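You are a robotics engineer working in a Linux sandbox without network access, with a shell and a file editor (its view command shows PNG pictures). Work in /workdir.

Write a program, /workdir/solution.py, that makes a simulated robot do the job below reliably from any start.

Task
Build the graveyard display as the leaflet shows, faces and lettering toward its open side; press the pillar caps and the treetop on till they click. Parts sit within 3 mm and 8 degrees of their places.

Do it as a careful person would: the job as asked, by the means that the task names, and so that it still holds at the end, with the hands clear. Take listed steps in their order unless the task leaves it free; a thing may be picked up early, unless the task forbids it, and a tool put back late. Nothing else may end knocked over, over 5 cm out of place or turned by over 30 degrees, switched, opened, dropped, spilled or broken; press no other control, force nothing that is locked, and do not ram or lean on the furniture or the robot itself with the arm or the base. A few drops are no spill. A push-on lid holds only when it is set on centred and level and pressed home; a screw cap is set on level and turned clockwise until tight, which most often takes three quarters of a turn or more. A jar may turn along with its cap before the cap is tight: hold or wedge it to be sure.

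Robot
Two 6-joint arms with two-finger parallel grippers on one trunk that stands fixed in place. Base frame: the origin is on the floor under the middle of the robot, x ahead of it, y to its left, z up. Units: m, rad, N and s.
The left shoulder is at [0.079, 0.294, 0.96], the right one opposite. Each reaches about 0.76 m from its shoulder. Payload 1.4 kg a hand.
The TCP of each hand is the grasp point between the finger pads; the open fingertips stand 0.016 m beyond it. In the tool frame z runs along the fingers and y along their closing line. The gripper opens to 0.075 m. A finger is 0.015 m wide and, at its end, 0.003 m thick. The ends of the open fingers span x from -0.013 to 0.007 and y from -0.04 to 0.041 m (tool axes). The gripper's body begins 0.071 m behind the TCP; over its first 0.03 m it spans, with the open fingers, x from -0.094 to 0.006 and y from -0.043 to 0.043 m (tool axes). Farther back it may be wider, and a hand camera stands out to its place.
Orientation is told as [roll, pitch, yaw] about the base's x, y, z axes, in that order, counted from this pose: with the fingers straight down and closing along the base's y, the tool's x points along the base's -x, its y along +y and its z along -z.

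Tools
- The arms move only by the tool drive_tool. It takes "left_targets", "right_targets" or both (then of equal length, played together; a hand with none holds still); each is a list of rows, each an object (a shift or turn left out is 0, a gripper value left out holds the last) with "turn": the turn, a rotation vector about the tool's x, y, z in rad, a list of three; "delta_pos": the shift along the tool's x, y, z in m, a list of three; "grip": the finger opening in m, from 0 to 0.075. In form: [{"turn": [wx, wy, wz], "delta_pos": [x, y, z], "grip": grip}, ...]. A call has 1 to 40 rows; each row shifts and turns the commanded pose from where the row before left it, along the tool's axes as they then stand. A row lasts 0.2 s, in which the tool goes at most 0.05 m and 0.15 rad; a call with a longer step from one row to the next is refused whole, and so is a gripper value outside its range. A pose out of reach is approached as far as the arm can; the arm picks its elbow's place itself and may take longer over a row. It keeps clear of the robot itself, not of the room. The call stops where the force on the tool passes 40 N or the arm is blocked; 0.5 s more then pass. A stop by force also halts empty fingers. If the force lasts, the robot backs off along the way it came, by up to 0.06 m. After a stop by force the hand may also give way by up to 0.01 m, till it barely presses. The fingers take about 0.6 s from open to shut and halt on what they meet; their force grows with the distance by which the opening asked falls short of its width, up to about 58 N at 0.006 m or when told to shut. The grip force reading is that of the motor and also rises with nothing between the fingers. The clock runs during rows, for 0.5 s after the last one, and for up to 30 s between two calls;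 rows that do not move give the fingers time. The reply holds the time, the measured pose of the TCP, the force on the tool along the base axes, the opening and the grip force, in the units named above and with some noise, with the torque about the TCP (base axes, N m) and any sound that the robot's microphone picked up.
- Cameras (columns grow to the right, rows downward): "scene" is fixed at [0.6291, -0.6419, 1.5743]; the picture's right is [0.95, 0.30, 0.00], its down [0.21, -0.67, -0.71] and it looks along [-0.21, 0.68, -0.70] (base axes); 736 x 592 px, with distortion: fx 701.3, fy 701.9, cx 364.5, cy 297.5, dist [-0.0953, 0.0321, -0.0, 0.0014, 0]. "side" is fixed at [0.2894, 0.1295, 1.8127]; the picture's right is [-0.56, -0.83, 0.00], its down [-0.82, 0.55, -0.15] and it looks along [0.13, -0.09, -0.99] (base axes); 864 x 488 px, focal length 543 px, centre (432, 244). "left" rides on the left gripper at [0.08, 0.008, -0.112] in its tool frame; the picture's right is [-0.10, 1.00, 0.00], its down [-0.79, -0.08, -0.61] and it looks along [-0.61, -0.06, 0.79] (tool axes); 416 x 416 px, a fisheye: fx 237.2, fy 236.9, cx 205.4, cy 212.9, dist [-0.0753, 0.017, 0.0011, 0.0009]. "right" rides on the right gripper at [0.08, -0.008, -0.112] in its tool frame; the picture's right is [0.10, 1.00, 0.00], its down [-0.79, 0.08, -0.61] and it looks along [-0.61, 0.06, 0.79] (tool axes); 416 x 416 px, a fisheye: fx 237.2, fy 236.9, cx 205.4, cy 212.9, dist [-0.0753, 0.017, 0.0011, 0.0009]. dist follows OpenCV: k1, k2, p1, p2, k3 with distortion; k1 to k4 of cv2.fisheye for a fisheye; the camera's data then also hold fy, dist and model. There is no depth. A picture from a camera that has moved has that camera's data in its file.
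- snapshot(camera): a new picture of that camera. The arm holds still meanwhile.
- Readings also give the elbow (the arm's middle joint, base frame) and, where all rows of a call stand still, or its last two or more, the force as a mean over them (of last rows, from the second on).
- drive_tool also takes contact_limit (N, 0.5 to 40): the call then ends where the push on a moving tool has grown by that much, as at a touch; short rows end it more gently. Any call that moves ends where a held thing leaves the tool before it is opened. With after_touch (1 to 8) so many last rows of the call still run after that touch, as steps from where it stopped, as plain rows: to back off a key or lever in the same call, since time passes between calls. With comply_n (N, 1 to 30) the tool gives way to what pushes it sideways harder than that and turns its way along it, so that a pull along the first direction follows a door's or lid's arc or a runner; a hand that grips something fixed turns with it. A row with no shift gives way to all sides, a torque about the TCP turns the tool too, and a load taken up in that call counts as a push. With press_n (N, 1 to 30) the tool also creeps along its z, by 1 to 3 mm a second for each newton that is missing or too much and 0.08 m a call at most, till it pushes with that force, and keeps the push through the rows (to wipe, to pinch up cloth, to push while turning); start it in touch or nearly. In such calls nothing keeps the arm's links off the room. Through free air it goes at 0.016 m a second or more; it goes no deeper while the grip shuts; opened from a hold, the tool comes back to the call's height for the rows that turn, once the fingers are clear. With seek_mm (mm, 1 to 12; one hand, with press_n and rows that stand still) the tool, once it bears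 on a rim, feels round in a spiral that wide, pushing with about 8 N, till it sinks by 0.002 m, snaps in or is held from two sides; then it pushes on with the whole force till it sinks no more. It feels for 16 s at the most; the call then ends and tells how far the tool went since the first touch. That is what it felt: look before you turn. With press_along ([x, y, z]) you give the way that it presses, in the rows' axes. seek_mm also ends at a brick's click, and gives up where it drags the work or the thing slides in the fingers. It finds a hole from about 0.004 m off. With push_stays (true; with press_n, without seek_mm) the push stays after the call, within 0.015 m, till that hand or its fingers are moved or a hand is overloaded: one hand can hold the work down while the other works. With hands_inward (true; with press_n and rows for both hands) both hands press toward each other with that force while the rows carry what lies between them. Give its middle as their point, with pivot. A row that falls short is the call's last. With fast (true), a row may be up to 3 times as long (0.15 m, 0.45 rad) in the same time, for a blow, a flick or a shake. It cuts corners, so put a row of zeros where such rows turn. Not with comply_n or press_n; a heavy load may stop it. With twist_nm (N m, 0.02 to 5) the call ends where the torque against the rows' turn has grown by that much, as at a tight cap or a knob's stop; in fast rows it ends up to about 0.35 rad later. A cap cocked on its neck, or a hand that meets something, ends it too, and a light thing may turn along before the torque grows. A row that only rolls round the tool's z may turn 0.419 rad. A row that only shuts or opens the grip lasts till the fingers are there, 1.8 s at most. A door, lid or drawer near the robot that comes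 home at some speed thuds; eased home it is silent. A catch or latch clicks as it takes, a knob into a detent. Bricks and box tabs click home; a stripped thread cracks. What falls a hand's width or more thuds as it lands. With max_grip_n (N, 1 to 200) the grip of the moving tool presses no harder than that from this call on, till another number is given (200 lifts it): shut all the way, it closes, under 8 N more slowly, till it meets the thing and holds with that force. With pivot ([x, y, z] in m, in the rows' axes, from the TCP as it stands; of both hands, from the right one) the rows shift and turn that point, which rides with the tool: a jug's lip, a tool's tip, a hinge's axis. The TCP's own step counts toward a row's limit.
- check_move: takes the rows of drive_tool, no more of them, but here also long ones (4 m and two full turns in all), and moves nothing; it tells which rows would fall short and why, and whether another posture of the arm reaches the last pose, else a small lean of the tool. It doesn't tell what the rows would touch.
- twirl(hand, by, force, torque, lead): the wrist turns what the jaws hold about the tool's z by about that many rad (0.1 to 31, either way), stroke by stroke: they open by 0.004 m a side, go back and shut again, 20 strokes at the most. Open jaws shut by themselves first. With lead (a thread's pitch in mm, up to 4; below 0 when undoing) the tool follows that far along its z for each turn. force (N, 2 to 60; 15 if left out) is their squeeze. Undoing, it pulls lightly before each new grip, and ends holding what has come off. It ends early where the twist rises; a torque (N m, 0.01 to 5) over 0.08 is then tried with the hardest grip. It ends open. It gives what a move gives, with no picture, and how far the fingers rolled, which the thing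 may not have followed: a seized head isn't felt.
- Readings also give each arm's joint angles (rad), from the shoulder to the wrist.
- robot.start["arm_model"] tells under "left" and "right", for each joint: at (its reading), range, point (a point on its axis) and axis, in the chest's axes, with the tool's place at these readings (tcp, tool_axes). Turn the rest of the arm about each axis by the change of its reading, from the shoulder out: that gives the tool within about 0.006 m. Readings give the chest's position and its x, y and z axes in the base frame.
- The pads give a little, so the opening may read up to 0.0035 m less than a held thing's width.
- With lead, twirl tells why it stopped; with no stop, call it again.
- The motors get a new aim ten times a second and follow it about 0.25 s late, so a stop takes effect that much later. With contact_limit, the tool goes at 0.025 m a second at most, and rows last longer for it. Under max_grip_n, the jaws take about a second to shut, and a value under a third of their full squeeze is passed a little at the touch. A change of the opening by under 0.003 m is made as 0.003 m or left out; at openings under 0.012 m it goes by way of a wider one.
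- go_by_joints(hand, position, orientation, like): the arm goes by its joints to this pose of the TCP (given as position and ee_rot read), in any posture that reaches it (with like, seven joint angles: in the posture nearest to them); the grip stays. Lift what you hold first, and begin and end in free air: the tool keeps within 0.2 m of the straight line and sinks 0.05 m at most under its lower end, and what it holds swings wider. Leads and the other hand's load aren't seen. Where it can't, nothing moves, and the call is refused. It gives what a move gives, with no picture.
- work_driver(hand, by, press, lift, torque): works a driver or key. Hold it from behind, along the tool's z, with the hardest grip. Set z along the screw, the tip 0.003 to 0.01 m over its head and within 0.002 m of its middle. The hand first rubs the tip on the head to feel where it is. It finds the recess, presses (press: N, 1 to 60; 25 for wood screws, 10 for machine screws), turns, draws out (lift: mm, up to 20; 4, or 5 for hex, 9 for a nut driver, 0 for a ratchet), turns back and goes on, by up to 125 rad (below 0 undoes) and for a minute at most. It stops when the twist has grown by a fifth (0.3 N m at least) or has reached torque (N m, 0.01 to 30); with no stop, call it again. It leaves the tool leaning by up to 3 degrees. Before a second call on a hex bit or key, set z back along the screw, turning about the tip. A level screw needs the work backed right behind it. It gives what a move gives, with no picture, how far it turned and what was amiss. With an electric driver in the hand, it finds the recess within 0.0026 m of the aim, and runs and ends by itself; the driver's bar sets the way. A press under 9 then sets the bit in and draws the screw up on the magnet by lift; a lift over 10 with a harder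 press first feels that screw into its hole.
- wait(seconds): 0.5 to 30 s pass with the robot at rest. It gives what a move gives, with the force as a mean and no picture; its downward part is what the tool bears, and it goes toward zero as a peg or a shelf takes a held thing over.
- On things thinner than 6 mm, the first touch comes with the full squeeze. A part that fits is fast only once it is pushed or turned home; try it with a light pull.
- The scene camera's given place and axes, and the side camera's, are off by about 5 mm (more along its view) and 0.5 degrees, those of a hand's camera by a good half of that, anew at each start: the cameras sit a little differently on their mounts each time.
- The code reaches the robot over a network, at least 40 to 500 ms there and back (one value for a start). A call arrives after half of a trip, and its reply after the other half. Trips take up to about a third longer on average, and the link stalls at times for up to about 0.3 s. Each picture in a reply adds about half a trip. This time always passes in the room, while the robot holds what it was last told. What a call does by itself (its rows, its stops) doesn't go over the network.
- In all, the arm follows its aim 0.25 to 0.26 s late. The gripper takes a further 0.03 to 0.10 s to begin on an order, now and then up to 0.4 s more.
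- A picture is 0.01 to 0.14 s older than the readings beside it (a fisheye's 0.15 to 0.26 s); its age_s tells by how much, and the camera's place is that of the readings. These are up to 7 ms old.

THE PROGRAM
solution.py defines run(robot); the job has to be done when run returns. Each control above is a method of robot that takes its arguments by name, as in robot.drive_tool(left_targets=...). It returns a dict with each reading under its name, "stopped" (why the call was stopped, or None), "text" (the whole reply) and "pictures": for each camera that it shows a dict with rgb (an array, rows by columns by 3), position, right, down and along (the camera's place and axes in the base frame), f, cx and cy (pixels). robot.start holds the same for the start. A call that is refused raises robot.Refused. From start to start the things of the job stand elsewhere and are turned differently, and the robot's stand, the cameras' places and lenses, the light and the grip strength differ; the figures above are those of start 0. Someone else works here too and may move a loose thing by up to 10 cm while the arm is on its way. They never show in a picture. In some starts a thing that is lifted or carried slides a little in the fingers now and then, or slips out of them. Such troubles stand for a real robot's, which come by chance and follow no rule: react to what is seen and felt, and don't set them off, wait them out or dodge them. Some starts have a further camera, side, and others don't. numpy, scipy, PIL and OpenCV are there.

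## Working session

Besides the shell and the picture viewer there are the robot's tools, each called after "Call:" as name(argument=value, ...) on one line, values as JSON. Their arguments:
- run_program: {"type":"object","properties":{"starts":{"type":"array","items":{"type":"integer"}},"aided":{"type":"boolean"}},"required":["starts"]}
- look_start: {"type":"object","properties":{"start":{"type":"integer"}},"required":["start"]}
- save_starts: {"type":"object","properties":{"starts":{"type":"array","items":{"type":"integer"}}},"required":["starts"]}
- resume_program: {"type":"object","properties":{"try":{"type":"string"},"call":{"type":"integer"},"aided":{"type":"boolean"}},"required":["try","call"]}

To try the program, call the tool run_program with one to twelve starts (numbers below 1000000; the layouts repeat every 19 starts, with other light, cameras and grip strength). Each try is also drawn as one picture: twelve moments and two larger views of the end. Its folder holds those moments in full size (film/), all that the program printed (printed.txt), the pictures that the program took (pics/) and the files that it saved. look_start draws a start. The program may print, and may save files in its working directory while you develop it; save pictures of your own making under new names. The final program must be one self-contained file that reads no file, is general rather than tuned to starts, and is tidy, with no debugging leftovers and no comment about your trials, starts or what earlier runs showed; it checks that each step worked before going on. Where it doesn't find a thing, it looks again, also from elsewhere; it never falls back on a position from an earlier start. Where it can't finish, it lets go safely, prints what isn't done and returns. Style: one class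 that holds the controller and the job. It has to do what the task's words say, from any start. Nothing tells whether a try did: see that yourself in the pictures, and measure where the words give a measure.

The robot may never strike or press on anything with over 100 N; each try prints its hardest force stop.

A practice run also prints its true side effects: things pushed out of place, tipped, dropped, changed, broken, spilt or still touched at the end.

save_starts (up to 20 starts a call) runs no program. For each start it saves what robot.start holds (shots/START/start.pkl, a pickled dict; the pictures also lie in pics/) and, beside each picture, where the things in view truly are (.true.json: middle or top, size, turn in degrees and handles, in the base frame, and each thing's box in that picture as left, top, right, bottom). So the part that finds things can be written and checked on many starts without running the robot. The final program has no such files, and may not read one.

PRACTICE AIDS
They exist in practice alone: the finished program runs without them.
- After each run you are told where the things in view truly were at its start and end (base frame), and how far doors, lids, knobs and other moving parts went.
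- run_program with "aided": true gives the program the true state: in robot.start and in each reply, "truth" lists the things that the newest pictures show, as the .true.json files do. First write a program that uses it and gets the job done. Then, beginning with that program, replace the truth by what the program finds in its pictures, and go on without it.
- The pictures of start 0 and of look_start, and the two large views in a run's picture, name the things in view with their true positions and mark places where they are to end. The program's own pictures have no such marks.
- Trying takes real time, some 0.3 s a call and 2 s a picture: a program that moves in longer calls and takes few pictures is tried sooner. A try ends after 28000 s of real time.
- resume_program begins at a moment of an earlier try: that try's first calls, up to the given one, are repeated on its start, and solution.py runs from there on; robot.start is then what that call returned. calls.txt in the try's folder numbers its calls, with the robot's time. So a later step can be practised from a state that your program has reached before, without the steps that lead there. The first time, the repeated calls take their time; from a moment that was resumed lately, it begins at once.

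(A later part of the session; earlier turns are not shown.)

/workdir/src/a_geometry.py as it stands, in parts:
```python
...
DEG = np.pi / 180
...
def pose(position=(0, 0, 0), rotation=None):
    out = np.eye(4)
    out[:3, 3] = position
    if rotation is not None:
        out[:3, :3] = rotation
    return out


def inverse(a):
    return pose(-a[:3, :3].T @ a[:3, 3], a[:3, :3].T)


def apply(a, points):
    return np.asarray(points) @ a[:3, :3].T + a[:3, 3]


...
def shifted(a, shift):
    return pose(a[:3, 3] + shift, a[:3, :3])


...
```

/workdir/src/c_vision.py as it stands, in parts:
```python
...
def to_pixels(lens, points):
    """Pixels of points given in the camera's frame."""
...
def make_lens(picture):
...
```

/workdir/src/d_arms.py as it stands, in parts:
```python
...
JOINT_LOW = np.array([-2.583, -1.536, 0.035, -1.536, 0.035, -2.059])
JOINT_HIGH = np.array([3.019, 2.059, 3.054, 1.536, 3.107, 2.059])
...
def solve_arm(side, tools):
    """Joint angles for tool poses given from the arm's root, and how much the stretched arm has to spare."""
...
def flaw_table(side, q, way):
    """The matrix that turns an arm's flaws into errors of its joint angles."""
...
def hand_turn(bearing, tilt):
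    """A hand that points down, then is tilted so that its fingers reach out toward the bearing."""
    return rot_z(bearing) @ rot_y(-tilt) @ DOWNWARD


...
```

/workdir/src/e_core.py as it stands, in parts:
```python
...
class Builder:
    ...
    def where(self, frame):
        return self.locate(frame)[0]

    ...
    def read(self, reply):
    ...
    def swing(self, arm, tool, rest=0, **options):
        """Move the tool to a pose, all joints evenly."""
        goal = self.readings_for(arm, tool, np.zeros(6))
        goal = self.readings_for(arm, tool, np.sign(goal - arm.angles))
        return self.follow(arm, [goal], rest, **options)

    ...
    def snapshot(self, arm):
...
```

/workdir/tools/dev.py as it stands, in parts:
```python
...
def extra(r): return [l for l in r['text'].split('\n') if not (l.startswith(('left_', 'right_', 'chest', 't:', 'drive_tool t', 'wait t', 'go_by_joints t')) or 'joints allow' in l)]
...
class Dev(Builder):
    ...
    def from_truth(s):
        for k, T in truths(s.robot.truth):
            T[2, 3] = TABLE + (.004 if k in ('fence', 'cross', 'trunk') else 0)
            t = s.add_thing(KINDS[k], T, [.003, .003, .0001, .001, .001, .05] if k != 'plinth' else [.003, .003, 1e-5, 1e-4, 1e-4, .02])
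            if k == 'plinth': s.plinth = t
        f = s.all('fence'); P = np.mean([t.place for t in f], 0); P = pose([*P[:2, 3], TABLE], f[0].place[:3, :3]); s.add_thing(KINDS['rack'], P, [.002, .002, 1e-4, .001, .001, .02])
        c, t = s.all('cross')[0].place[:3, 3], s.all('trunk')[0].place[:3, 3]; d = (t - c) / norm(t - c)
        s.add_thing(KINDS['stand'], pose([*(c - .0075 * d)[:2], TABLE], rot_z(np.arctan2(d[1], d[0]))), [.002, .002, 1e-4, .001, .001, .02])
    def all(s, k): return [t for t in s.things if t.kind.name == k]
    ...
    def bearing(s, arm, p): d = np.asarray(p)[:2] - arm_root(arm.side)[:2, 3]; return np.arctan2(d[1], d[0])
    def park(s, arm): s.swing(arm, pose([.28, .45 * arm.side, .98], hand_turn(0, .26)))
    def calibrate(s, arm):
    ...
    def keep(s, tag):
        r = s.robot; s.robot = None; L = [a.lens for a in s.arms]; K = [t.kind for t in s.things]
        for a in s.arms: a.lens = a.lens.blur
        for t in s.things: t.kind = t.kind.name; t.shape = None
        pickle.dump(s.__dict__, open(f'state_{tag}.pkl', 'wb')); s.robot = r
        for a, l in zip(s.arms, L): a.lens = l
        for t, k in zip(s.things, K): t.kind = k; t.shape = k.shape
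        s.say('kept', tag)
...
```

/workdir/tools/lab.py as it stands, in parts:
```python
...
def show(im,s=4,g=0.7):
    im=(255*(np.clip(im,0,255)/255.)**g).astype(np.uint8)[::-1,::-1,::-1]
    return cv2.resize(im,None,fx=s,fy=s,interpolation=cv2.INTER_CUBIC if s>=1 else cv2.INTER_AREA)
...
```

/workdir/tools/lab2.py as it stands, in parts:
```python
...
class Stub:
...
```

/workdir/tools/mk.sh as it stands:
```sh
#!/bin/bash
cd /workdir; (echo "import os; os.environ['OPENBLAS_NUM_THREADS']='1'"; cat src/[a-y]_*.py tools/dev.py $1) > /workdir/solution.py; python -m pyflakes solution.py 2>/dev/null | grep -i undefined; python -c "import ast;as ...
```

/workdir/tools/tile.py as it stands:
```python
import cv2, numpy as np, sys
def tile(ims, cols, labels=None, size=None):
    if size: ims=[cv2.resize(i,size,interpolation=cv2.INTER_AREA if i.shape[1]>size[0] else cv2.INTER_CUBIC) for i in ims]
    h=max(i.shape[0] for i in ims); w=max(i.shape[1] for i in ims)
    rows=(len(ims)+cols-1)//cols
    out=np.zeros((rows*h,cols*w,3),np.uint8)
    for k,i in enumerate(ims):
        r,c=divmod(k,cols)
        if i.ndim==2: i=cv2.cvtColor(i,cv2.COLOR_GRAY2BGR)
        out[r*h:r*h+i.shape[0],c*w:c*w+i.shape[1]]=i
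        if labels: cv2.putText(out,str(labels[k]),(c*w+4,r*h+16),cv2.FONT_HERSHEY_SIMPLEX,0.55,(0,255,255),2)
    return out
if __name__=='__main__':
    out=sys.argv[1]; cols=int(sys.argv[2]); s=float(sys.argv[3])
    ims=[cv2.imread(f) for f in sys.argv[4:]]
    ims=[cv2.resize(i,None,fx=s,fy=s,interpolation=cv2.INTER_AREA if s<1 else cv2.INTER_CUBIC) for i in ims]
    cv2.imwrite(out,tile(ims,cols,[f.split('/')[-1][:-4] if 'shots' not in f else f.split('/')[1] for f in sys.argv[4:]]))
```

```bash
cd /workdir; cat tmp/e3.py; echo ------; cat tmp/e6.py; echo -----; cat tools/lab2.py tmp/t20.py tmp/t21.py; echo ----; cat tools/refine.py; cat shots/1/pics/*scene.true.json 2>/dev/null | head -c 3000; ls shots/1 shots/1/pics
```

```text
def run(robot):
    s=Dev(robot); s.from_truth(); L,R=s.arms
    s.park(L); s.calibrate(R); s.park(R); s.calibrate(L); s.keep('cal')
    p=min(s.all('pillar'),key=lambda t:norm(t.place[:2,3]-[.42,.2]))
    yaw=yaw_of(p.place); a=s.bearing(L,p.place[:3,3]); b=a+wrap(yaw-a,np.pi/2)
    def G(): 
        P=s.where(p); return pose(P[:3,3]+[0,0,.048],hand_turn(b+wrap(yaw_of(P)-b,np.pi/2),0))
    s.swing(L,shifted(G(),[0,0,.08]),grip=.045); s.glide(L,shifted(G(),[0,0,.04]),rest=3); s.see(L,[s.plinth,p],'pre')
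    s.say('pillar vs truth',[(difference(p.place,T)*D6) for k,T in truths(s.robot.truth) if k=='pillar' and norm(T[:2,3]-p.place[:2,3])<.02])
    s.glide(L,G(),5,rest=3); s.say('landed',difference(s.where(L),G())*D6); s.see(L,[p],'at')
    r=s.set_grip(L,0); s.say('grip',L.gap,L.squeeze,extra(r),'moved',difference(s.where(L),G())*D6)
    s.attach(p,L); s.loosen(p,[.001,.003,.0003,.02,.02,.05]); s.say('in hand',p.place[:3,3]*1e3,turn_vector(p.place[:3,:3]@DOWNWARD)/DEG)
    s.glide(L,shifted(s.where(L),[0,0,.06]),rest=3); s.see(L,[p],'held'); s.say('in hand',p.place[:3,3]*1e3,turn_vector(p.place[:3,:3]@DOWNWARD)/DEG,L.gap)
    def goal(h,dx=0,dy=0):
        T=s.where(s.plinth)@pose([-.068+dx,-.068+dy,.015+h]); W=s.where(p); return T@pose((0,0,0),rot_z(np.round(wrap(yaw_of(W)-yaw_of(T))/(np.pi/2))*np.pi/2))
    def err(h): return difference(s.where(p),goal(h))*D6
    s.swing(L,goal(.04)@inverse(p.place)); s.glide(L,goal(.015)@inverse(p.place),rest=3); s.see(L,[s.plinth,p],'over'); s.say('err',err(.015),'in hand',p.place[:3,3]*1e3,turn_vector(p.place[:3,:3]@DOWNWARD)/DEG)
    for k in range(5):
        s.glide(L,goal(.03)@inverse(p.place),3); s.glide(L,goal(.003)@inverse(p.place),5); s.say('err',err(.003),L.force)
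    s.send(L,[L.command]*3); s.see(L,[s.plinth,p],'low'); s.say('err',err(.003),'in hand',p.place[:3,3]*1e3)
    s.keep('low')
    r=s.send(L,[L.command]*3,press_n=10,seek_mm=4); s.say('seek',extra(r),r['stopped'],err(0),L.force)
    s.see(L,[s.plinth,p],'in'); s.say('err',err(0),(L.command-L.angles)*1e3)
    r=s.set_grip(L,.035); s.say(extra(r),err(0),L.force); s.attach(p,None); L.command=L.angles
    s.glide(L,shifted(s.where(L),[0,0,.06]),rest=3); s.loosen(p,[.001]*3+[.02]*3); s.see(L,[s.plinth,p],'end'); s.say('err',err(0))
    print(time.process_time())
------
def run(robot):
    s=Dev(robot); out=[]
    T=[T for k,T in truths(s.robot.truth) if k=='plinth'][0]; c=T[:3,3]
    def shot(arm,tag):
        p=s.robot.snapshot(camera=arm.name)['pictures'][arm.name]; out.append(Record(tag=tag,cam=arm.name,picture=p,way=arm.way.copy(),gap=arm.gap))
    def polar(arm,b,r,z,yaw,tilt):
        b=b*arm.side*DEG; T=pose([.06+r*np.cos(b),.3*arm.side+r*np.sin(b),z],hand_turn(b+yaw*arm.side*DEG,tilt*DEG))
        q,spare=solve_arm(arm.side,inverse(arm.root.place)@T); m=min((q-JOINT_LOW).min(),(JOINT_HIGH-q).min())
        if spare<.012 or m<.06: print('skip',arm.name,b/DEG,r,z,yaw,tilt,spare,m); return False
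        r=s.swing(arm,T,3)
        if extra(r): print(extra(r))
        return True
    for arm in s.arms: s.park(arm)
    for arm in s.arms:
        polar(arm,-10,.33,1.03,0,85); shot(arm,'hand')
        for a in ((10,.28,.98,-10,20),(-40,.32,.98,15,25)):
            if polar(arm,*a): shot(arm,'high')
        b=s.bearing(arm,c)*arm.side/DEG; d=norm(c[:2]-arm_root(arm.side)[:2,3]); far=np.clip(c[0]-.08,.3,.5)
        for a in ((b,np.clip(d-.06,.3,.52),.91,25,25),(b-12,np.clip(d-.2,.27,.45),.885,-20,5),(-15,far-.12,.885,-15,5),(15,max(.26,far-.15),.885,-30,5),(12,far-.04,.91,-35,25),(-12,far-.02,.91,10,25),(-8,far-.02,.89,-60,20)):
            a=(a[0],max(a[1],.26),*a[2:])
            if polar(arm,*a): shot(arm,'low')
        s.park(arm)
    pickle.dump((out,robot.start['truth']),open('survey.pkl','wb'))
-----
import os; os.environ['OPENBLAS_NUM_THREADS']='1'
import sys,pickle,glob; sys.path.insert(0,'/workdir/tools')
from tile import tile
import multiprocessing as mp
exec(compile(''.join(open(f).read() for f in sorted(glob.glob('/workdir/src/[a-y]_*.py'))+['/workdir/tools/dev.py']),'all','exec'))
class Stub:
    Refused=Exception
    def __init__(s,st): s.start=pickle.load(open(f'/workdir/shots/{st}/start.pkl','rb')); s.start['truth']=None
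    def snapshot(s,camera): return {'pictures':{camera:s.next}}
def replay(st,run='016'):
    S,T=pickle.load(open(f'/workdir/runs/{run}_start{st}/survey.pkl','rb')); r=Stub(st); r.start['truth']=T; s=Dev(r); s.say=lambda *a:None
    def feed(x):
        arm=s.arms[x.cam=='right']; r.next=x.picture; arm.way=x.way; arm.gap=x.gap; s.wander(arm,.3); return arm
    return s,S,feed
exec(open('/workdir/tools/lab2.py').read())
def job(st):
    s,S,feed=replay(st); T=truths(s.robot.truth); P=[p for k,p in T if k=='plinth'][0]; P[2,3]=TABLE
    s.plinth=s.add_thing(KINDS['plinth'],P,[.006,.006,1e-5,1e-4,1e-4,.02]); V=[]; qs=[]
    for x in S:
        if x.tag=='hand': s.study_hand(feed(x))
    for x in S:
        if x.tag!='hand':
            arm=feed(x); v,R=s.look(arm,[s.plinth]); v.angles=arm.angles; v.way=arm.way; V.append(v); qs.append(f'{R[0].misfit:.2f}/{R[0].surprise:.1f}' if R[0] else '-')
    for v in V:
        v.arm.angles,v.arm.way=v.angles,v.way; v.arm.flaws[:6]=0; v.pose=s.where(v.arm.camera)
    F=[p for k,p in T if k=='fence']; Bn=pose([*np.mean(F,0)[:2,3],TABLE],F[0][:3,:3]); Bn=s.plinth.place@inverse(P)@Bn
    print(st,*qs,difference(s.plinth.place,P)*D6)
    pickle.dump(([Record(image=v.image.astype(np.uint8),pose=v.pose,usable=v.usable,cam=v.arm.name,mount=v.arm.camera.place) for v in V],Bn,[(k,s.plinth.place@inverse(P)@p) for k,p in T]),open(f'tmp/sv{st}.pkl','wb'))
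with mp.get_context('fork').Pool(2) as pool: pool.map(job,[0,1,2,5,7,9,13,15],1)
exec(open('/workdir/tools/lab2.py').read())
lens=make_lens(Stub(1).start['pictures']['left']); ims=[]
for st in map(int,sys.argv[1:]):
    V,Bn,T=pickle.load(open(f'tmp/sv{st}.pkl','rb'))
    xs=np.arange(-.2,1.1,.001); ys=np.arange(.32,-.3,-.001); G=np.stack([*np.meshgrid(xs,ys),np.zeros((len(ys),len(xs)))],-1); W=apply(Bn,G)
    acc=np.zeros(G.shape); wt=np.zeros(G.shape[:2])
    for v in V:
        c=apply(inverse(v.pose),W); px=to_pixels(lens,c).astype(np.float32)
        m=draw(lens,[Record(shape=hand_shape(1 if v.cam=='left' else -1,.075),place=inverse(v.mount))],(0,0,416,416),False)[1][0]>0
        u=(v.usable&~(cv2.dilate(m.astype(np.uint8),np.ones((9,9)))>0)).astype(np.float32)
        w=(cv2.remap(u,px[...,0],px[...,1],1)>.99)*((v.pose[2,3]-TABLE)/np.sum(c*c,-1))**10
        acc+=w[...,None]*cv2.remap(v.image,px[...,0],px[...,1],1); wt+=w
    im=np.ascontiguousarray((acc/(wt[...,None]+1e-30)).astype(np.uint8)[...,::-1])
    for x in range(-2,11): cv2.line(im,(x*100+200,0),(x*100+200,620),(0,0,255),1); cv2.putText(im,str(x/10),(x*100+202,12),0,.4,(0,0,255))
    for y in range(-2,4): cv2.line(im,(0,320-y*100),(1300,320-y*100),(0,0,255),1); cv2.putText(im,str(y/10),(2,318-y*100),0,.4,(0,0,255))
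    ims.append(im)
cv2.imwrite('tmp/a.png',np.vstack(ims))
----
exec(open('/workdir/tools/lab.py').read())
import base as B, multiprocessing as mp, copy as _copy
def mount(v):
    h=v.cam; T=pose(v.reply[h+'_position'],B.from_rpy(v.reply[h+'_ee_rot'])); return inverse(T)@v.pose
def pieces(shape): return [p for s in shape.solids for p in [s]+list(s.holes)]
def facemap(new,old):
    m=np.zeros(len(new.normals),int)
    for a,b in zip(pieces(new),pieces(old)):
        d=a.normals@b.normals.T
        m[a.first:a.first+len(a.normals)]=b.first+d.argmax(1)
    return m
def paint(faces,pal,sigma):
    h,w=faces.shape[1:]; own=pal.owner[faces]
    col=pal.base*np.exp(pal.shade[:,None]+pal.tint[pal.group]).astype(np.float32); col[0]=0
    light=pal.light.ravel()[own*(h*w)+np.arange(h*w).reshape(h,w)]
    return as_filmed((col.take(faces,0)*light[...,None]).mean(0)+(own==0).mean(0,dtype=np.float32)[...,None]*pal.ground,sigma)
_G={}
def _work(k):
    it=_G['items'][k]; P=_G['P']; build=_G['build']; X=_G['X'][it.key]; v=it.view; extra=_G['extra']; free=_G['free']
    def shp(n=None,h=0):
        key=(it.args,n)
        if key not in _G['cache']:
            Q=dict(P)
            if n: Q[n]+=h
            _G['cache'][key]=build(Record(**Q),*it.args)
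        return _G['cache'][key]
    S=shp(); place=it.pre@X; others=it.others
    box=it.box or pixel_box(v.lens,apply(place,S.frame),10)
    area=np.s_[box[1]:box[3],box[0]:box[2]]; im=v.image[area]; im=blurred(im,extra) if extra else im
    bodies=[body(S,place)]+others; sigma=np.hypot(getattr(v,'blur',v.lens.blur),extra)
    pal=make_palette(bodies,v); near,faces=draw(v.lens,bodies,box)
    c=imitate(im,v.usable[area].astype(np.float32),faces,pal,sigma,_G['reach']+2*extra,6,freedom=1/(1+extra**2)); c.box=box
    cost=float(np.sum(np.log1p(c.misfit/6)*v.usable[area]))
    if free is None: return cost,trio(v,c,it.zoom)
    J=[]; h=_G['h']*(1+extra); n0=len(S.normals)
    for j in range(6):
        s=np.zeros(6); s[j]=h*1e-3/(1 if j<3 else S.radius)
        J.append((paint(draw(v.lens,[body(S,it.pre@nudged(X,s))]+others,box)[1],pal,sigma)-c.painting).ravel()/s[j])
    for n in free:
        S2=shp(n,h); f=draw(v.lens,[body(S2,place)]+others,box)[1]
        m=np.r_[0,1+facemap(S2,S),1+n0+np.arange(sum(len(o.shape.normals) for o in others))].astype(np.int32)
        J.append((paint(m[f],pal,sigma)-c.painting).ravel()/h)
    J=np.array(J); J=(J.reshape(len(J),-1,3)@STRESS_HUE.T).reshape(len(J),-1); w=np.repeat(c.weight.ravel(),3); k=np.abs(J).max(0)>0; J=J[:,k].astype(float); Jw=J*w[k]
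    return cost,0.05*Jw@J.T,0.05*Jw@c.error.ravel()[k]
def item(view,key,pre=np.eye(4),args=(),others=(),box=None,zoom=3): return Record(view=view,key=key,pre=pre,args=args,others=list(others),box=box,zoom=zoom)
def pictures(build,P,items,X,extra=0,reach=4):
    _G.update(items=items,P=P,build=build,X=X,extra=extra,free=None,cache={},reach=reach); return [_work(k) for k in range(len(items))]
def refine(build,P,free,items,X,priors,levels,h=0.25,sp=2.0,reach=4,gain=1.3,quiet=False,lens=None):
    P0=dict(P); keys=list(X); n=len(free); cams=[]; n1=n+6*len(keys); N=n1+5*len(cams)
    for extra in levels:
        _G.update(items=items,P=P,build=build,X=X,extra=extra,free=free,cache={},h=h,reach=reach)
        with mp.get_context('fork').Pool(2) as pool: R=pool.map(_work,range(len(items)))
        H=np.zeros((N,N)); g=np.zeros(N)
        for it,(c,A,b) in zip(items,R):
            i=np.r_[n+6*keys.index(it.key)+np.arange(6),np.arange(n)].astype(int); H[np.ix_(i,i)]+=A/gain; g[i]+=b
        for j,f in enumerate(free): H[j,j]+=sp**-2; g[j]+=(P0[f]-P[f])*sp**-2
        for j,k in enumerate(keys):
            m,I=priors[k]; s=np.s_[n+6*j:n+6*j+6]; H[s,s]+=I; g[s]+=I@difference(m,X[k])
        for j,k in enumerate(cams):
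            s=np.s_[n1+5*j:n1+5*j+5]; I=np.diag(np.array(lens or [1e-7]*5)**-2.); H[s,s]+=I
            if lens: g[s]-=I@_lens[k].flaws
        d=np.linalg.solve(H,g)
        if lens:
            for j,k in enumerate(cams): setlens(k,_lens[k].flaws+d[n1+5*j:n1+5*j+5],_lens[k].blur)
        for j,f in enumerate(free): P[f]+=np.clip(d[j],-1-extra,1+extra)
        for j,k in enumerate(keys): X[k]=nudged(X[k],d[n+6*j:n+6*j+6])
        if not quiet: print('level',extra,'cost',round(sum(r[0] for r in R)),'step',np.abs(d[:n]).max() if n else 0,flush=True)
    sd=np.sqrt(np.diag(np.linalg.inv(H)))
    print(', '.join(f'{f}={P[f]:.2f}'+(f'(~{sd[j]:.1f})' if sd[j]>0.15 else '') for j,f in enumerate(free)))
    if lens:
        for j,k in enumerate(cams): print(k,_lens[k].flaws*[1e3,1,1,1e3,1e3],sd[n1+5*j:n1+5*j+5]*[1e3,1,1,1e3,1e3])
    return P,X
def snaps(name,cam=None): return [i for i,(c,a,r) in enumerate(log(name)) if c=='snapshot' and cam in (None,a['camera'])]
D6=np.array([1e3]*3+[1/DEG]*3)
{"time_s": 0.0, "things": [{"name": "display plinth", "centre": [0.456, 0.021, 0.753], "size": [0.168, 0.168, 0.027], "yaw": -91.0, "tilt": 0, "foot_top_z": [0.74, 0.767], "box": [200, 275, 350, 404]}, {"name": "stone pillar", "centre": [0.563, 0.245, 0.772], "size": [0.018, 0.018, 0.065], "yaw": 86.0, "tilt": 0, "foot_top_z": [0.74, 0.805], "box": [240, 470, 265, 510]}, {"name": "stone pillar", "centre": [0.279, 0.262, 0.772], "size": [0.018, 0.018, 0.065], "yaw": -115.0, "tilt": 0, "foot_top_z": [0.74, 0.805], "box": [460, 391, 481, 427]}, {"name": "stone pillar", "centre": [0.284, 0.193, 0.772], "size": [0.018, 0.018, 0.065], "yaw": 37.0, "tilt": 0, "foot_top_z": [0.74, 0.805], "box": [429, 351, 450, 391]}, {"name": "stone pillar", "centre": [0.339, 0.22, 0.772], "size": [0.018, 0.018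, 0.065], "yaw": 169.0, "tilt": 0, "foot_top_z": [0.74, 0.805], "box": [404, 382, 423, 421]}, {"name": "fence panel", "centre": [0.535, 0.205, 0.766], "size": [0.125, 0.004, 0.044], "yaw": -90.0, "tilt": 0, "foot_top_z": [0.744, 0.788], "box": [244, 405, 286, 504]}, {"name": "fence panel", "centre": [0.497, 0.205, 0.766], "size": [0.125, 0.004, 0.044], "yaw": -90.0, "tilt": 0, "foot_top_z": [0.744, 0.788], "box": [272, 394, 316, 491]}, {"name": "fence panel", "centre": [0.459, 0.205, 0.766], "size": [0.125, 0.004, 0.044], "yaw": -90.0, "tilt": 0, "foot_top_z": [0.744, 0.788], "box": [300, 382, 344, 478]}, {"name": "headstone", "centre": [0.567, -0.131, 0.767], "size": [0.03, 0.01, 0.055], "yaw": 146.0, "tilt": 0, "foot_top_z": [0.74, 0.795], "box": [155, 267, 182, 298]}, {"name": "stone cross", "centre": [0.5, -0.191, 0.773], "size": [0.028, 0.008, 0.058], "yaw": -90.0, "tilt": 0, "foot_top_z": [0.744, 0.802], "box": [192, 225, 204, 254]}, {"name": "tree trunk", "centre": [0.5, -0.245, 0.78], "size": [0.016, 0.016, 0.071], "yaw": -90.0, "tilt": 0, "foot_top_z": [0.744, 0.815], "box": [181, 200, 195, 233]}, {"name": "moss mound", "centre": [0.275, -0.075, 0.753], "size": [0.024, 0.032, 0.027], "yaw": -167.0, "tilt": 0, "foot_top_z": [0.74, 0.767], "box": [347, 249, 370, 265]}, {"name": "orange model pumpkin", "centre": [0.354, -0.195, 0.755], "size": [0.03, 0.03, 0.029], "yaw": -104.0, "tilt": 0, "foot_top_z": [0.74, 0.769], "box": [275, 213, 293, 231]}, {"name": "yellow model pumpkin", "centre": [0.636, -0.271, 0.752], "size": [0.023, 0.023, 0.024], "yaw": 127.0, "tilt": 0, "foot_top_z": [0.74, 0.764], "box": [106, 240, 115, 250]}, {"name": "model ghost", "centre": [0.391, -0.1, 0.76], "size": [0.024, 0.024, 0.039], "yaw": 51.0, "tilt": 0, "foot_top_z": [0.74, 0.779], "box":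 [276, 250, 293, 276]}, {"name": "tiny doll", "centre": [0.3, -0.212, 0.762], "size": [0.023, 0.028, 0.045], "yaw": 9.0, "tilt": 0, "foot_top_z": [0.739, 0.785], "box": [301, 192, 318, 217]}]}shots/1:
pics
start.pkl

shots/1/pics:
000_left.json
000_left.png
000_left.true.json
000_right.json
000_right.png
000_right.true.json
000_scene.json
000_scene.png
000_scene.true.json
000_side.json
000_side.png
000_side.true.json
```

View /workdir/start0/pics/000_scene.png

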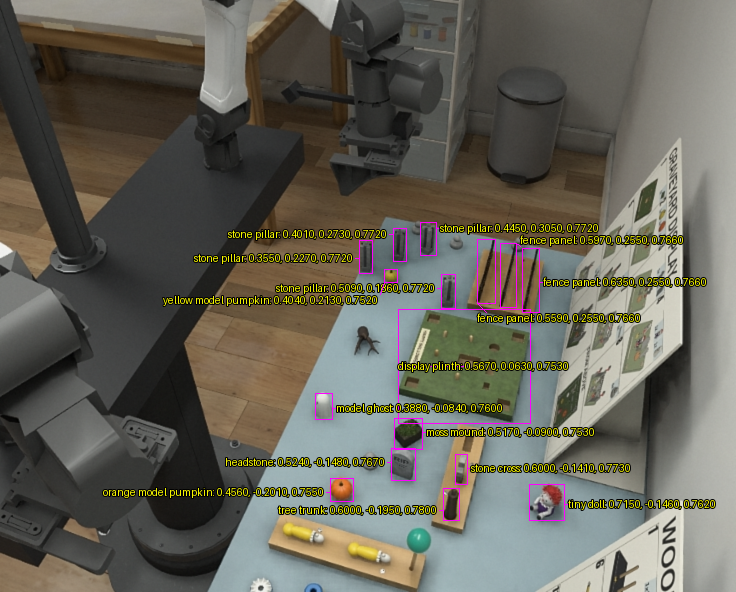

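View /workdir/tmp/a.png

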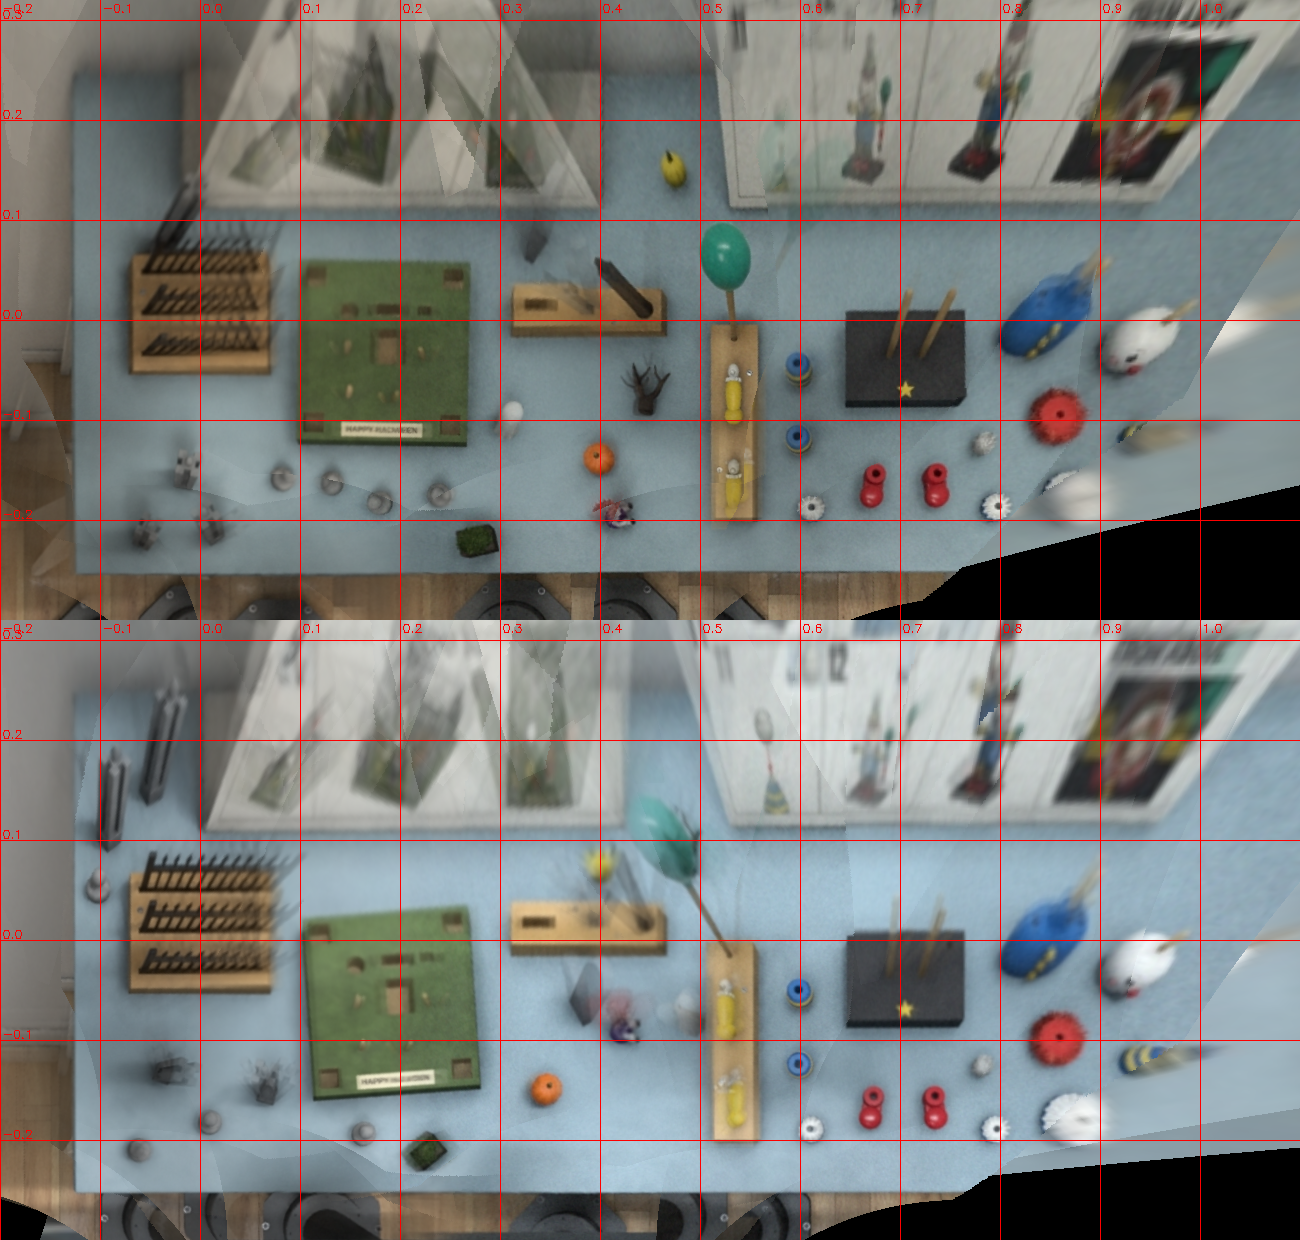

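```bash
cd /workdir; cat > tmp/e7.py <<'EOF'
def run(robot):
    s=Dev(robot); s.from_truth(); L,R=s.arms; out=[]
    s.park(L); s.calibrate(R); s.park(R); s.calibrate(L); s.keep('cal')
    B=s.all('rack')[0].place
    def shot(arm,tag):
        v=s.snapshot(arm); out.append(Record(tag=tag,cam=arm.name,image=v.image.astype(np.uint8),pose=v.pose,usable=v.usable,mount=arm.camera.place,gap=arm.gap,
            arms=[(a.root.place,a.angles+flaw_table(a.side,a.angles,a.way)@a.flaws,a.gap) for a in s.arms]))
    def go(arm,T):
        q,spare=solve_arm(arm.side,inverse(arm.root.place)@T); m=min((q-JOINT_LOW).min(),(JOINT_HIGH-q).min())
        if spare<.012 or m<.06: return False
        r=s.swing(arm,T,3)
        if extra(r): print(extra(r))
        return True
    def ring(arm,p,tag,z,specs):
        a=s.bearing(arm,p); n=0
        for da,t,back in specs:
            b=a+da*DEG; T=pose([p[0]-back*np.cos(b),p[1]-back*np.sin(b),z],hand_turn(b,t*DEG))
            if go(arm,T): shot(arm,tag); n+=1
        print(tag,n)
    cap=apply(B,[.18,-.182,0]); tree=apply(B,[.445,-.07,0]); doll=s.all('doll')[0].place[:3,3]
    ring(L,cap,'cap',.80,[(0,0,.01),(-50,10,.02),(50,10,.02),(20,35,.04),(-20,35,.04)])
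    s.swing(L,shifted(s.where(L),[0,0,.08])); s.park(L)
    s.swing(R,pose([tree[0]-.03,tree[1],.9],hand_turn(0,.3)))
    ring(R,tree,'tree',.82,[(0,0,.02),(40,0,.02),(80,0,.02),(105,0,.02),(-40,0,.02),(-80,0,.02),(-105,0,.02),(0,-10,-.02),(10,30,.05),(-30,30,.05)])
    ring(R,doll,'doll',.815,[(0,0,.01),(50,0,.01),(100,0,.01),(-50,0,.01),(-100,0,.01),(0,25,.02),(-60,25,.02)])
    s.swing(R,pose([.3,-.25,.9],hand_turn(0,.3)))
    go(R,pose([.36,-.16,1.0],hand_turn(60*DEG,70*DEG)))
    for yaw,t in ((0,20),(-60,20),(70,20),(-30,70)):
        if go(L,pose([.42,.12,.93],hand_turn(yaw*DEG,t*DEG))):
            shot(R,'arm'); p=s.robot.snapshot(camera='scene')['pictures']['scene']; out[-1].scene=p
    pickle.dump((out,s.robot.truth,B,[(t.kind.name,s.where(t)) for t in s.things]),open('close.pkl','wb'))
EOF
tools/mk.sh tmp/e7.py; cat tmp/shapes.py | head -80; cat tmp/t11.py; cat tools/lab.py
```

```text
def ball(z,r,x=0,y=0): return egg((x,y,z),(r,r,r))
def pillar(p):
    slots=[solid(block(*( (s*(p.sd+5),0,10,p.sw) if k else (0,s*(p.sd+5),p.sw,10)),p.sz,70),'groove') for s in(-1,1) for k in(0,1)]
    return model([solid(block(0,0,p.fw,p.fw,0,p.fh),'stone'),solid(block(0,0,p.w,p.w,p.fh-1,p.h),'stone',slots),solid(lathe([(p.r,p.h-1),(p.r,p.top-p.k),(p.r2,p.top)],sides=10),'stone')])
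def cap(p): return model([solid(lathe([(p.r0,0),(p.r1,p.z1),(p.r2,p.z2),(p.r3,p.z3)],sides=16),'stone'),solid(ball(p.bz,p.br),'stone')])
def trunk(p): return model([solid(lathe([(p.r0,0),(p.r0,p.z0),(p.r1,p.z1),(p.r2,p.z2)],sides=14),'bark'),solid(lathe([(p.r,p.z2-1),(p.r,p.top-p.k),(p.rt,p.top)],sides=10),'bark')])
def cross(p): return model([solid(block(0,0,p.w,p.d,0,p.h),'stone'),solid(block(0,0,p.aw,p.d,p.a0,p.a1),'stone')])
def headstone(p):
    arc=[(p.w/2*np.cos(a),p.z0+(p.h-p.z0)*np.sin(a)) for a in np.linspace(0,np.pi,9)]+[(p.w/2,0),(-p.w/2,0)]
    return model([solid([(x,y,z) for x,z in arc for y in(-p.d/2,p.d/2)],'stone'),solid(block(0,-p.d/2,p.tw,.2,p.t0,p.t1),'writing')])
def mound(p): return model([solid(block(0,0,p.w,p.d,0,p.h),'soil'),solid([(x*p.a,y*p.b,z) for x,y,z in lathe([(1,p.h-1),(1,p.z1),(p.k,p.top)],sides=12)],'moss')])
def pumpkin(c):
    return lambda p: model([solid(lathe([(p.r0,0),(p.r1,p.h*.13),(p.r2,p.h*.36),(p.r3,p.h*.6),(p.r4,p.h*.85),(p.r5,p.h)],sides=14),c),solid(lathe([(p.s0,p.h-2),(p.s1,p.top)],sides=6),'stalk')])
def ghost(p): return model([solid(lathe([(p.r0,0),(p.r1,27),(p.r2,33),(p.r3,37),(p.r4,p.top)],sides=16),'white')]+[solid(egg((x,y,z),(a,1.2,b),6),'ink') for x,y,z,a,b in((p.ex,p.ey,p.ez,p.ea,p.eb),(-p.ex,p.ey,p.ez,p.ea,p.eb),(0,p.my,p.mz,p.ma,p.mb))])
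def doll(p):
    S=[solid(lathe([(p.r0,0),(p.r1,p.z1),(p.r2,p.z2)],sides=14),'dress'),solid(egg((0,p.hy,p.hz),(p.hr,p.hr,p.hh)),'white'),solid(egg((0,p.ry,p.rz),(p.ra,p.rb,p.rc)),'hair'),solid(lathe([(p.cr,p.cz-1),(p.cr-1,p.cz+1.5)],sides=10),'white')]
    for s in(-1,1): S+=[solid(limb((s*p.a0x,p.a0y,p.a0z),(s*p.a1x,p.a1y,p.a1z),p.ar,p.ar,6),'white'),solid(limb((s*p.l0x,-6,p.l0z),(s*p.l1x,p.l1y,p.l1z),p.lr,p.lr,6),'white'),solid(egg((s*p.sx,p.sy,p.sz),(p.sr,p.sr*.7,p.sh),6),'ink')]
    return model(S)
def fence_solids(p):
    S=[solid(block(s*(p.L-p.pw)/2,0,p.pw,p.d,0,p.h),'iron') for s in(-1,1)]+[solid(block(0,0,p.L-2,p.rd,a,b),'iron') for a,b in((p.r0,p.r1),(p.b0,p.b1))]
    for k in range(-5,6): S+=[solid(block(k*p.sp,0,p.kw,p.kw,p.b0,p.kz),'iron'),solid(block(k*p.sp,0,p.tw,p.kw,p.kz-.2,p.kz)+[(k*p.sp,0,p.kt)],'iron')]
    return S
def fence(p): return model(fence_solids(p))
def moved(S,dx,dy,dz):
    out=[]
    for s in S:
        d=np.array([dx,dy,dz])*MM; out.append(Record(normals=s.normals,offsets=s.offsets+s.normals@d,corners=s.corners+d,outline=s.outline+d,paint=s.paint,holes=()))
    return out
def rack(p): return model([solid(block(0,0,p.RL,p.RD,0,p.RH),'wood',[solid(block(0,k*p.gap,p.SL,p.SW,4,30),'bare') for k in(-1,0,1)])]+[s for k in(-1,0,1) for s in moved(fence_solids(p),0,k*p.gap,p.z)])
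def stand(p): return model([solid(block(p.x,0,p.RL,p.RD,0,p.RH),'wood',[solid(block(p.hx,0,p.hw,p.hd,4,30),'bare'),solid(block(0,0,p.cw,p.cd,4,30),'bare'),solid(lathe([(p.tr,4),(p.tr,30)],p.tx,0,14),'bare')])]+moved(cross(p).solids,0,0,4)+moved(trunk(Record(**{k[2:]:v for k,v in p.__dict__.items() if k[:2]=='T_'})).solids,p.tx,0,4))
INIT=dict(
 pillar=(pillar,dict(fw=18,fh=12,w=17.5,h=56,sd=5,sw=5.5,sz=12,r=3,r2=1.5,k=2,top=65),'stone pillar',['fw']),
 cap=(cap,dict(r0=9,r1=10,z1=2,r2=9.5,z2=6.5,r3=6,z3=9.5,bz=14,br=5.3),None,[]),
 headstone=(headstone,dict(w=30,d=10,h=55,z0=40,tw=19,t0=34,t1=42),'headstone',['w']),
 mound=(mound,dict(w=24,d=32,h=19,a=11,b=15,z1=23,k=.6,top=27),'moss mound',['d']),
 orange=(pumpkin('orange'),dict(r0=7,r1=12,r2=14.7,r3=14.7,r4=11.5,r5=5,h=23,s0=2.5,s1=1.6,top=29),'orange',[]),
 yellow=(pumpkin('yellow'),dict(r0=5.5,r1=9.2,r2=11.3,r3=11.3,r4=9,r5=4,h=19,s0=2,s1=1.3,top=24),'yellow',[]),
 ghost=(ghost,dict(r0=11.3,r1=9.5,r2=8.3,r3=5.5,r4=2,top=39,ex=3.8,ey=-8.5,ez=27,ea=1.3,eb=1.8,my=-9.5,mz=20,ma=1.4,mb=1.8),'ghost',[]),
 doll=(doll,dict(r0=9,r1=10,z1=6,r2=6,z2=22,hy=0,hz=31,hr=8.5,hh=8.5,ry=1,rz=38,ra=11,rb=10,rc=7,cr=8,cz=22,a0x=7.5,a0y=-1,a0z=19,a1x=8,a1y=-8,a1z=10,ar=2.4,l0x=5,l0z=3,l1x=6.5,l1y=-14,l1z=3,lr=2.7,sx=6.7,sy=-16,sz=3.5,sr=2.7,sh=3),'doll',[]),
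 rack=(rack,dict(RL=140,RD=100,RH=15,SL=126.5,SW=5.2,gap=38,z=4,L=125,pw=5,d=4,h=44,rd=4,r0=31,r1=35,b0=4,b1=8,sp=10,kw=2,kz=38.5,tw=3.4,kt=43.5),'fence',['z','b0','b1']),
 stand=(stand,dict(x=-3,RL=150,RD=32,RH=15,hx=-54,hw=31,hd=11,cw=13,cd=9,tr=8.6,tx=54,w=12,d=8,h=58,aw=28,a0=36,a1=47,T_r0=8,T_z0=12,T_r1=6.2,T_z1=60,T_r2=5,T_z2=62,T_r=3,T_k=2,T_rt=1.5,T_top=71),'cross',[]))
exec(open('/workdir/tmp/t10.py').read().split("if __name__")[0]); exec(open('tmp/shapes.py').read())
PH,XH=pickle.load(open('tmp/hand2.pkl','rb')); F=[f for f in pickle.load(open('tmp/fits2.pkl','rb')) if f.q<.22 and f.st!='3']
_m={}
def handmask(v,k):
    if k not in _m:
        m=draw(v.lens,[body(BODY,XH[k]),body(hand(Record(**PH),75,1 if k[1]=='left' else -1),XH[k])],(0,0,416,416),False)[1][0]>0
        _m[k]=v.lens.usable&~(cv2.dilate(m.astype(np.uint8),np.ones((7,7)))>0)
    return _m[k]
TR={st:log('012_start'+st)[0][2]['truth'] for st in {f.st for f in F}}; lens=getview('012_start1',snaps('012_start1')[0]).lens; _logs.clear()
def run(name,per=6,count=36,places=None,levels=[2,1,1,.5,0,0,0]):
    build,P,tn,fixed=INIT[name]; fn=f'tmp/shape_{name}.pkl'
    if os.path.exists(fn): P.update({k:v for k,v in pickle.load(open(fn,'rb')).items() if k in P and k not in fixed})
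    S=build(Record(**P)); C=[]
    for st in TR:
        things=[pose([*t['centre'][:2],.74],rot_z(t['yaw']*DEG)) for t in TR[st] if tn and tn in t['name']] or places.get(st,[]) 
        if name=='rack': things=things[1:2]
        for j,W in enumerate(things):
            o=[]
            for f in F:
                if f.st!=st: continue
                pre=f.place@inverse(f.W); c=apply(pre@W,S.corners[::max(1,len(S.corners)//60)]); px=to_pixels(lens,c).astype(int)
                if px.min()<4 or px.max()>411 or handmask(Record(lens=lens),(st,f.h))[px[:,1],px[:,0]].mean()<.93: continue
                o.append((norm(c.mean(0))*(1+.3*f.blur),f,pre))
            o.sort(key=lambda a:a[0])
            if len(o)>=per: C.append((np.mean([a[0] for a in o[:per]]),st,j,W,o[:per]))
    C.sort(key=lambda a:a[0]); items=[];X={};pr={}
    for d,st,j,W,o in sorted(C[:count//per],key=lambda a:a[1]):
        X[st,j]=W; pr[st,j]=(W,np.diag(np.array([.003,.003,.0002,.002,.002,.05])**-2))
        if name=='treetop': pr[st,j]=prior(W,.01,.3)
        for _,f,pre in o:
            v=getview('012_start'+st,f.i); v.usable=handmask(v,(st,f.h)); items.append(item(v,(st,j),pre=pre,zoom=3 if S.radius<.05 else 1.5))
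        _logs.clear()
    print(name,[round(c[0],3) for c in C[:count//per]])
    refine(build,P,[],items,X,pr,[3,3,2,2],quiet=True)
    refine(build,P,[k for k in P if k not in fixed],items,X,pr,levels,quiet=True,h=.3)
    print('   pose-truth',[ (difference(X[k],pr[k][0])*D6)[[0,1,5]].round(1).tolist() for k in X])
    pickle.dump(P,open(fn,'wb')); return [r[1] for r in pictures(build,P,items[::per][:4],X)]
if __name__=='__main__':
    ims=[]
    for n in sys.argv[1:]: ims+=[cv2.resize(i,None,fx=min(1,630/i.shape[1]),fy=min(1,630/i.shape[1]),interpolation=cv2.INTER_AREA) for i in run(n)[:3]]
    cv2.imwrite('tmp/a.png',tile(ims,3))
import os; os.environ['OPENBLAS_NUM_THREADS']='1'
import sys,pickle,glob; sys.path.insert(0,'/workdir/tools')
from tile import tile
for _f in sorted(glob.glob('/workdir/src/[a-d]_*.py')): exec(compile(open(_f).read(),_f,'exec'))
np.set_printoptions(precision=2,suppress=True,linewidth=170)
_lens={}; _pic={}; _tab={}; KNOWN=pickle.load(open('/workdir/tmp/lenses.pkl','rb')) if os.path.exists('/workdir/tmp/lenses.pkl') else {}; _logs={}
def log(name):
    if name not in _logs: _logs[name]=pickle.load(open(sorted(glob.glob(f'/workdir/runs/{name}*/log.pkl'),key=len)[0],'rb'))
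    return _logs[name]
def mkview(p,cam=None,start=None):
    k=(start,cam)
    if k not in _lens:
        g=(p['f'],p['cx'],p['cy'])
        if g not in _tab: _tab[g]=make_lens(p)
        _lens[k]=Record(**_tab[g].__dict__); _lens[k].blur=KNOWN.get(k,.6)
    lens=_lens[k]; im=p['rgb'].astype(np.float32)
    return Record(lens=lens,image=im,usable=lens.usable.copy(),pose=given_pose(p),cast=np.ones(3),cam=cam,lk=k)
def getview(name,i):
    L=log(name); c,p=list(L[i][2]['pictures'].items())[0]; v=mkview(p,c,sorted(glob.glob(f'/workdir/runs/{name}*/log.pkl'),key=len)[0].split('start')[-1].split('/')[0])
    j=i
    while 'left_position' not in L[j][2]: j-=1
    v.reply=L[j][2]; v.truth=L[i][2].get('truth'); v.id=(name,i)
    if isinstance(v.truth,dict): v.truth=v.truth['things']
    return v
def show(im,s=4,g=0.7):
    im=(255*(np.clip(im,0,255)/255.)**g).astype(np.uint8)[::-1,::-1,::-1]
    return cv2.resize(im,None,fx=s,fy=s,interpolation=cv2.INTER_CUBIC if s>=1 else cv2.INTER_AREA)
def trio(v,c,s=3):
    b=c.box; return np.hstack([show(v.image[b[1]:b[3],b[0]:b[2]],s),show(c.painting,s),show(128+3*c.error*v.usable[b[1]:b[3],b[0]:b[2],None],s,1)])
def prior(place,sp,sr): return place,np.diag([sp**-2.]*3+[sr**-2.]*3)
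def body(shape,place,pr=None): return Record(shape=shape,place=place,prior=pr)
def savelenses(): pickle.dump({**KNOWN,**{k:l.blur for k,l in _lens.items()}},open('/workdir/tmp/lenses.pkl','wb'))
def survey(st,run='016'):
    S,T=pickle.load(open(f'/workdir/runs/{run}_start{st}/survey.pkl','rb')); return S,T
```

Call:
run_program(starts=[1], aided=true)

```text
start 1: the program ran to its end; ended at 152 s after 91 calls; force stops 0; side effects: none; picture: runs/017_start1/film.png
truly, at the start (base frame, m): display plinth middle [0.456, 0.021, 0.753], turned -91.0 degrees; stone pillar middle [0.563, 0.245, 0.772], turned 86.0 degrees; stone pillar middle [0.279, 0.262, 0.772], turned -115.0 degrees; stone pillar middle [0.284, 0.193, 0.772], turned 37.0 degrees; stone pillar middle [0.339, 0.22, 0.772], turned 169.0 degrees; fence panel middle [0.535, 0.205, 0.766], turned -90.0 degrees; fence panel middle [0.497, 0.205, 0.766], turned -90.0 degrees; fence panel middle [0.459, 0.205, 0.766], turned -90.0 degrees; headstone middle [0.567, -0.131, 0.767], turned 146.0 degrees; stone cross middle [0.5, -0.191, 0.773], turned -90.0 degrees; tree trunk middle [0.5, -0.245, 0.78], turned -90.0 degrees; moss mound middle [0.275, -0.075, 0.753], turned -167.0 degrees; orange model pumpkin middle [0.354, -0.195, 0.755], turned -104.0 degrees; yellow model pumpkin middle [0.636, -0.271, 0.752], turned 127.0 degrees; model ghost middle [0.391, -0.1, 0.76], turned 51.0 degrees; tiny doll middle [0.3, -0.212, 0.762], turned 9.0 degrees
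truly, at the end (base frame, m): display plinth middle [0.456, 0.021, 0.753], turned -91.0 degrees; stone pillar middle [0.563, 0.245, 0.772], turned 86.0 degrees; stone pillar middle [0.279, 0.262, 0.772], turned -115.0 degrees; stone pillar middle [0.284, 0.193, 0.772], turned 37.0 degrees; stone pillar middle [0.339, 0.22, 0.772], turned 169.0 degrees; fence panel middle [0.535, 0.205, 0.766], turned -90.0 degrees; fence panel middle [0.497, 0.205, 0.766], turned -90.0 degrees; fence panel middle [0.459, 0.205, 0.766], turned -90.0 degrees; headstone middle [0.567, -0.131, 0.767], turned 146.0 degrees; stone cross middle [0.5, -0.191, 0.773], turned -90.0 degrees; tree trunk middle [0.5, -0.245, 0.78], turned -90.0 degrees; moss mound middle [0.275, -0.075, 0.753], turned -167.0 degrees; orange model pumpkin middle [0.354, -0.195, 0.755], turned -104.0 degrees; yellow model pumpkin middle [0.636, -0.271, 0.752], turned 127.0 degrees; model ghost middle [0.391, -0.1, 0.76], turned 51.0 degrees; tiny doll middle [0.3, -0.212, 0.762], turned 9.0 degrees
5 see right plinth q0.09 s1.8
7 see right plinth q0.10 s0.9
9 see right plinth q0.10 s1.4
11 see right plinth q0.11 s0.9
13 see right plinth q0.11 s1.5
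15 see right plinth q0.10 s1.0
15 flaws [  0.21  -0.1    4.79 -11.49  -9.43 -74.99] mount [-3.04  0.44  0.66 -0.08  0.04 -0.12]
20 see left plinth q0.05 s3.7
22 see left plinth q0.06 s2.2
24 see left plinth q0.07 s1.6
26 see left plinth q0.08 s1.9
28 see left plinth q0.06 s1.6
30 see left plinth q0.06 s1.5
30 flaws [ 13.52  -3.97   7.07 -49.27  14.14  33.12] mount [-1.73  1.84  7.08  0.02 -0.17 -0.22]
30 kept cal
["left hand out of reach, approached as far as the arm can: row 5 (row 5: the arm would meet the robot's body; short by 0.005 m and 0.105 rad)"]
cap 5
tree 10
doll 7
```

```bash
cd /workdir; cat > tmp/t22.py <<'EOF'
exec(open('/workdir/tools/lab2.py').read())
out,T,B,TH=pickle.load(open('runs/017_start1/close.pkl','rb'))
lens=make_lens(Stub(1).start['pictures']['left'])
P={'cap':apply(B,[.18,-.182,.008]),'tree':apply(B,[.445,-.065,.01]),'doll':[p for k,p in TH if k=='doll'][0][:3,3]+[0,0,.02]}
ims=[]
for v in out:
    if v.tag in P:
        c=apply(inverse(v.pose),P[v.tag]); u=to_pixels(lens,c); r={'cap':40,'tree':60,'doll':55}[v.tag]
        im=cv2.getRectSubPix(v.image,(2*r,2*r),tuple(u.astype(float)))
        ims.append(show(im,300/(2*r),.6))
cv2.imwrite('tmp/a.png',tile(ims,6))
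ims=[]
for v in out:
    if v.tag=='arm': ims+=[show(v.image,1.4,.6),cv2.resize(show(v.scene['rgb'],1,.6)[::-1,::-1][:400,150:550],(582,582))]
print(len(ims)); cv2.imwrite('tmp/b.png',tile(ims[0::2]+ims[1::2],len(ims)//2))
EOF
python tmp/t22.py
```

```text
8
```

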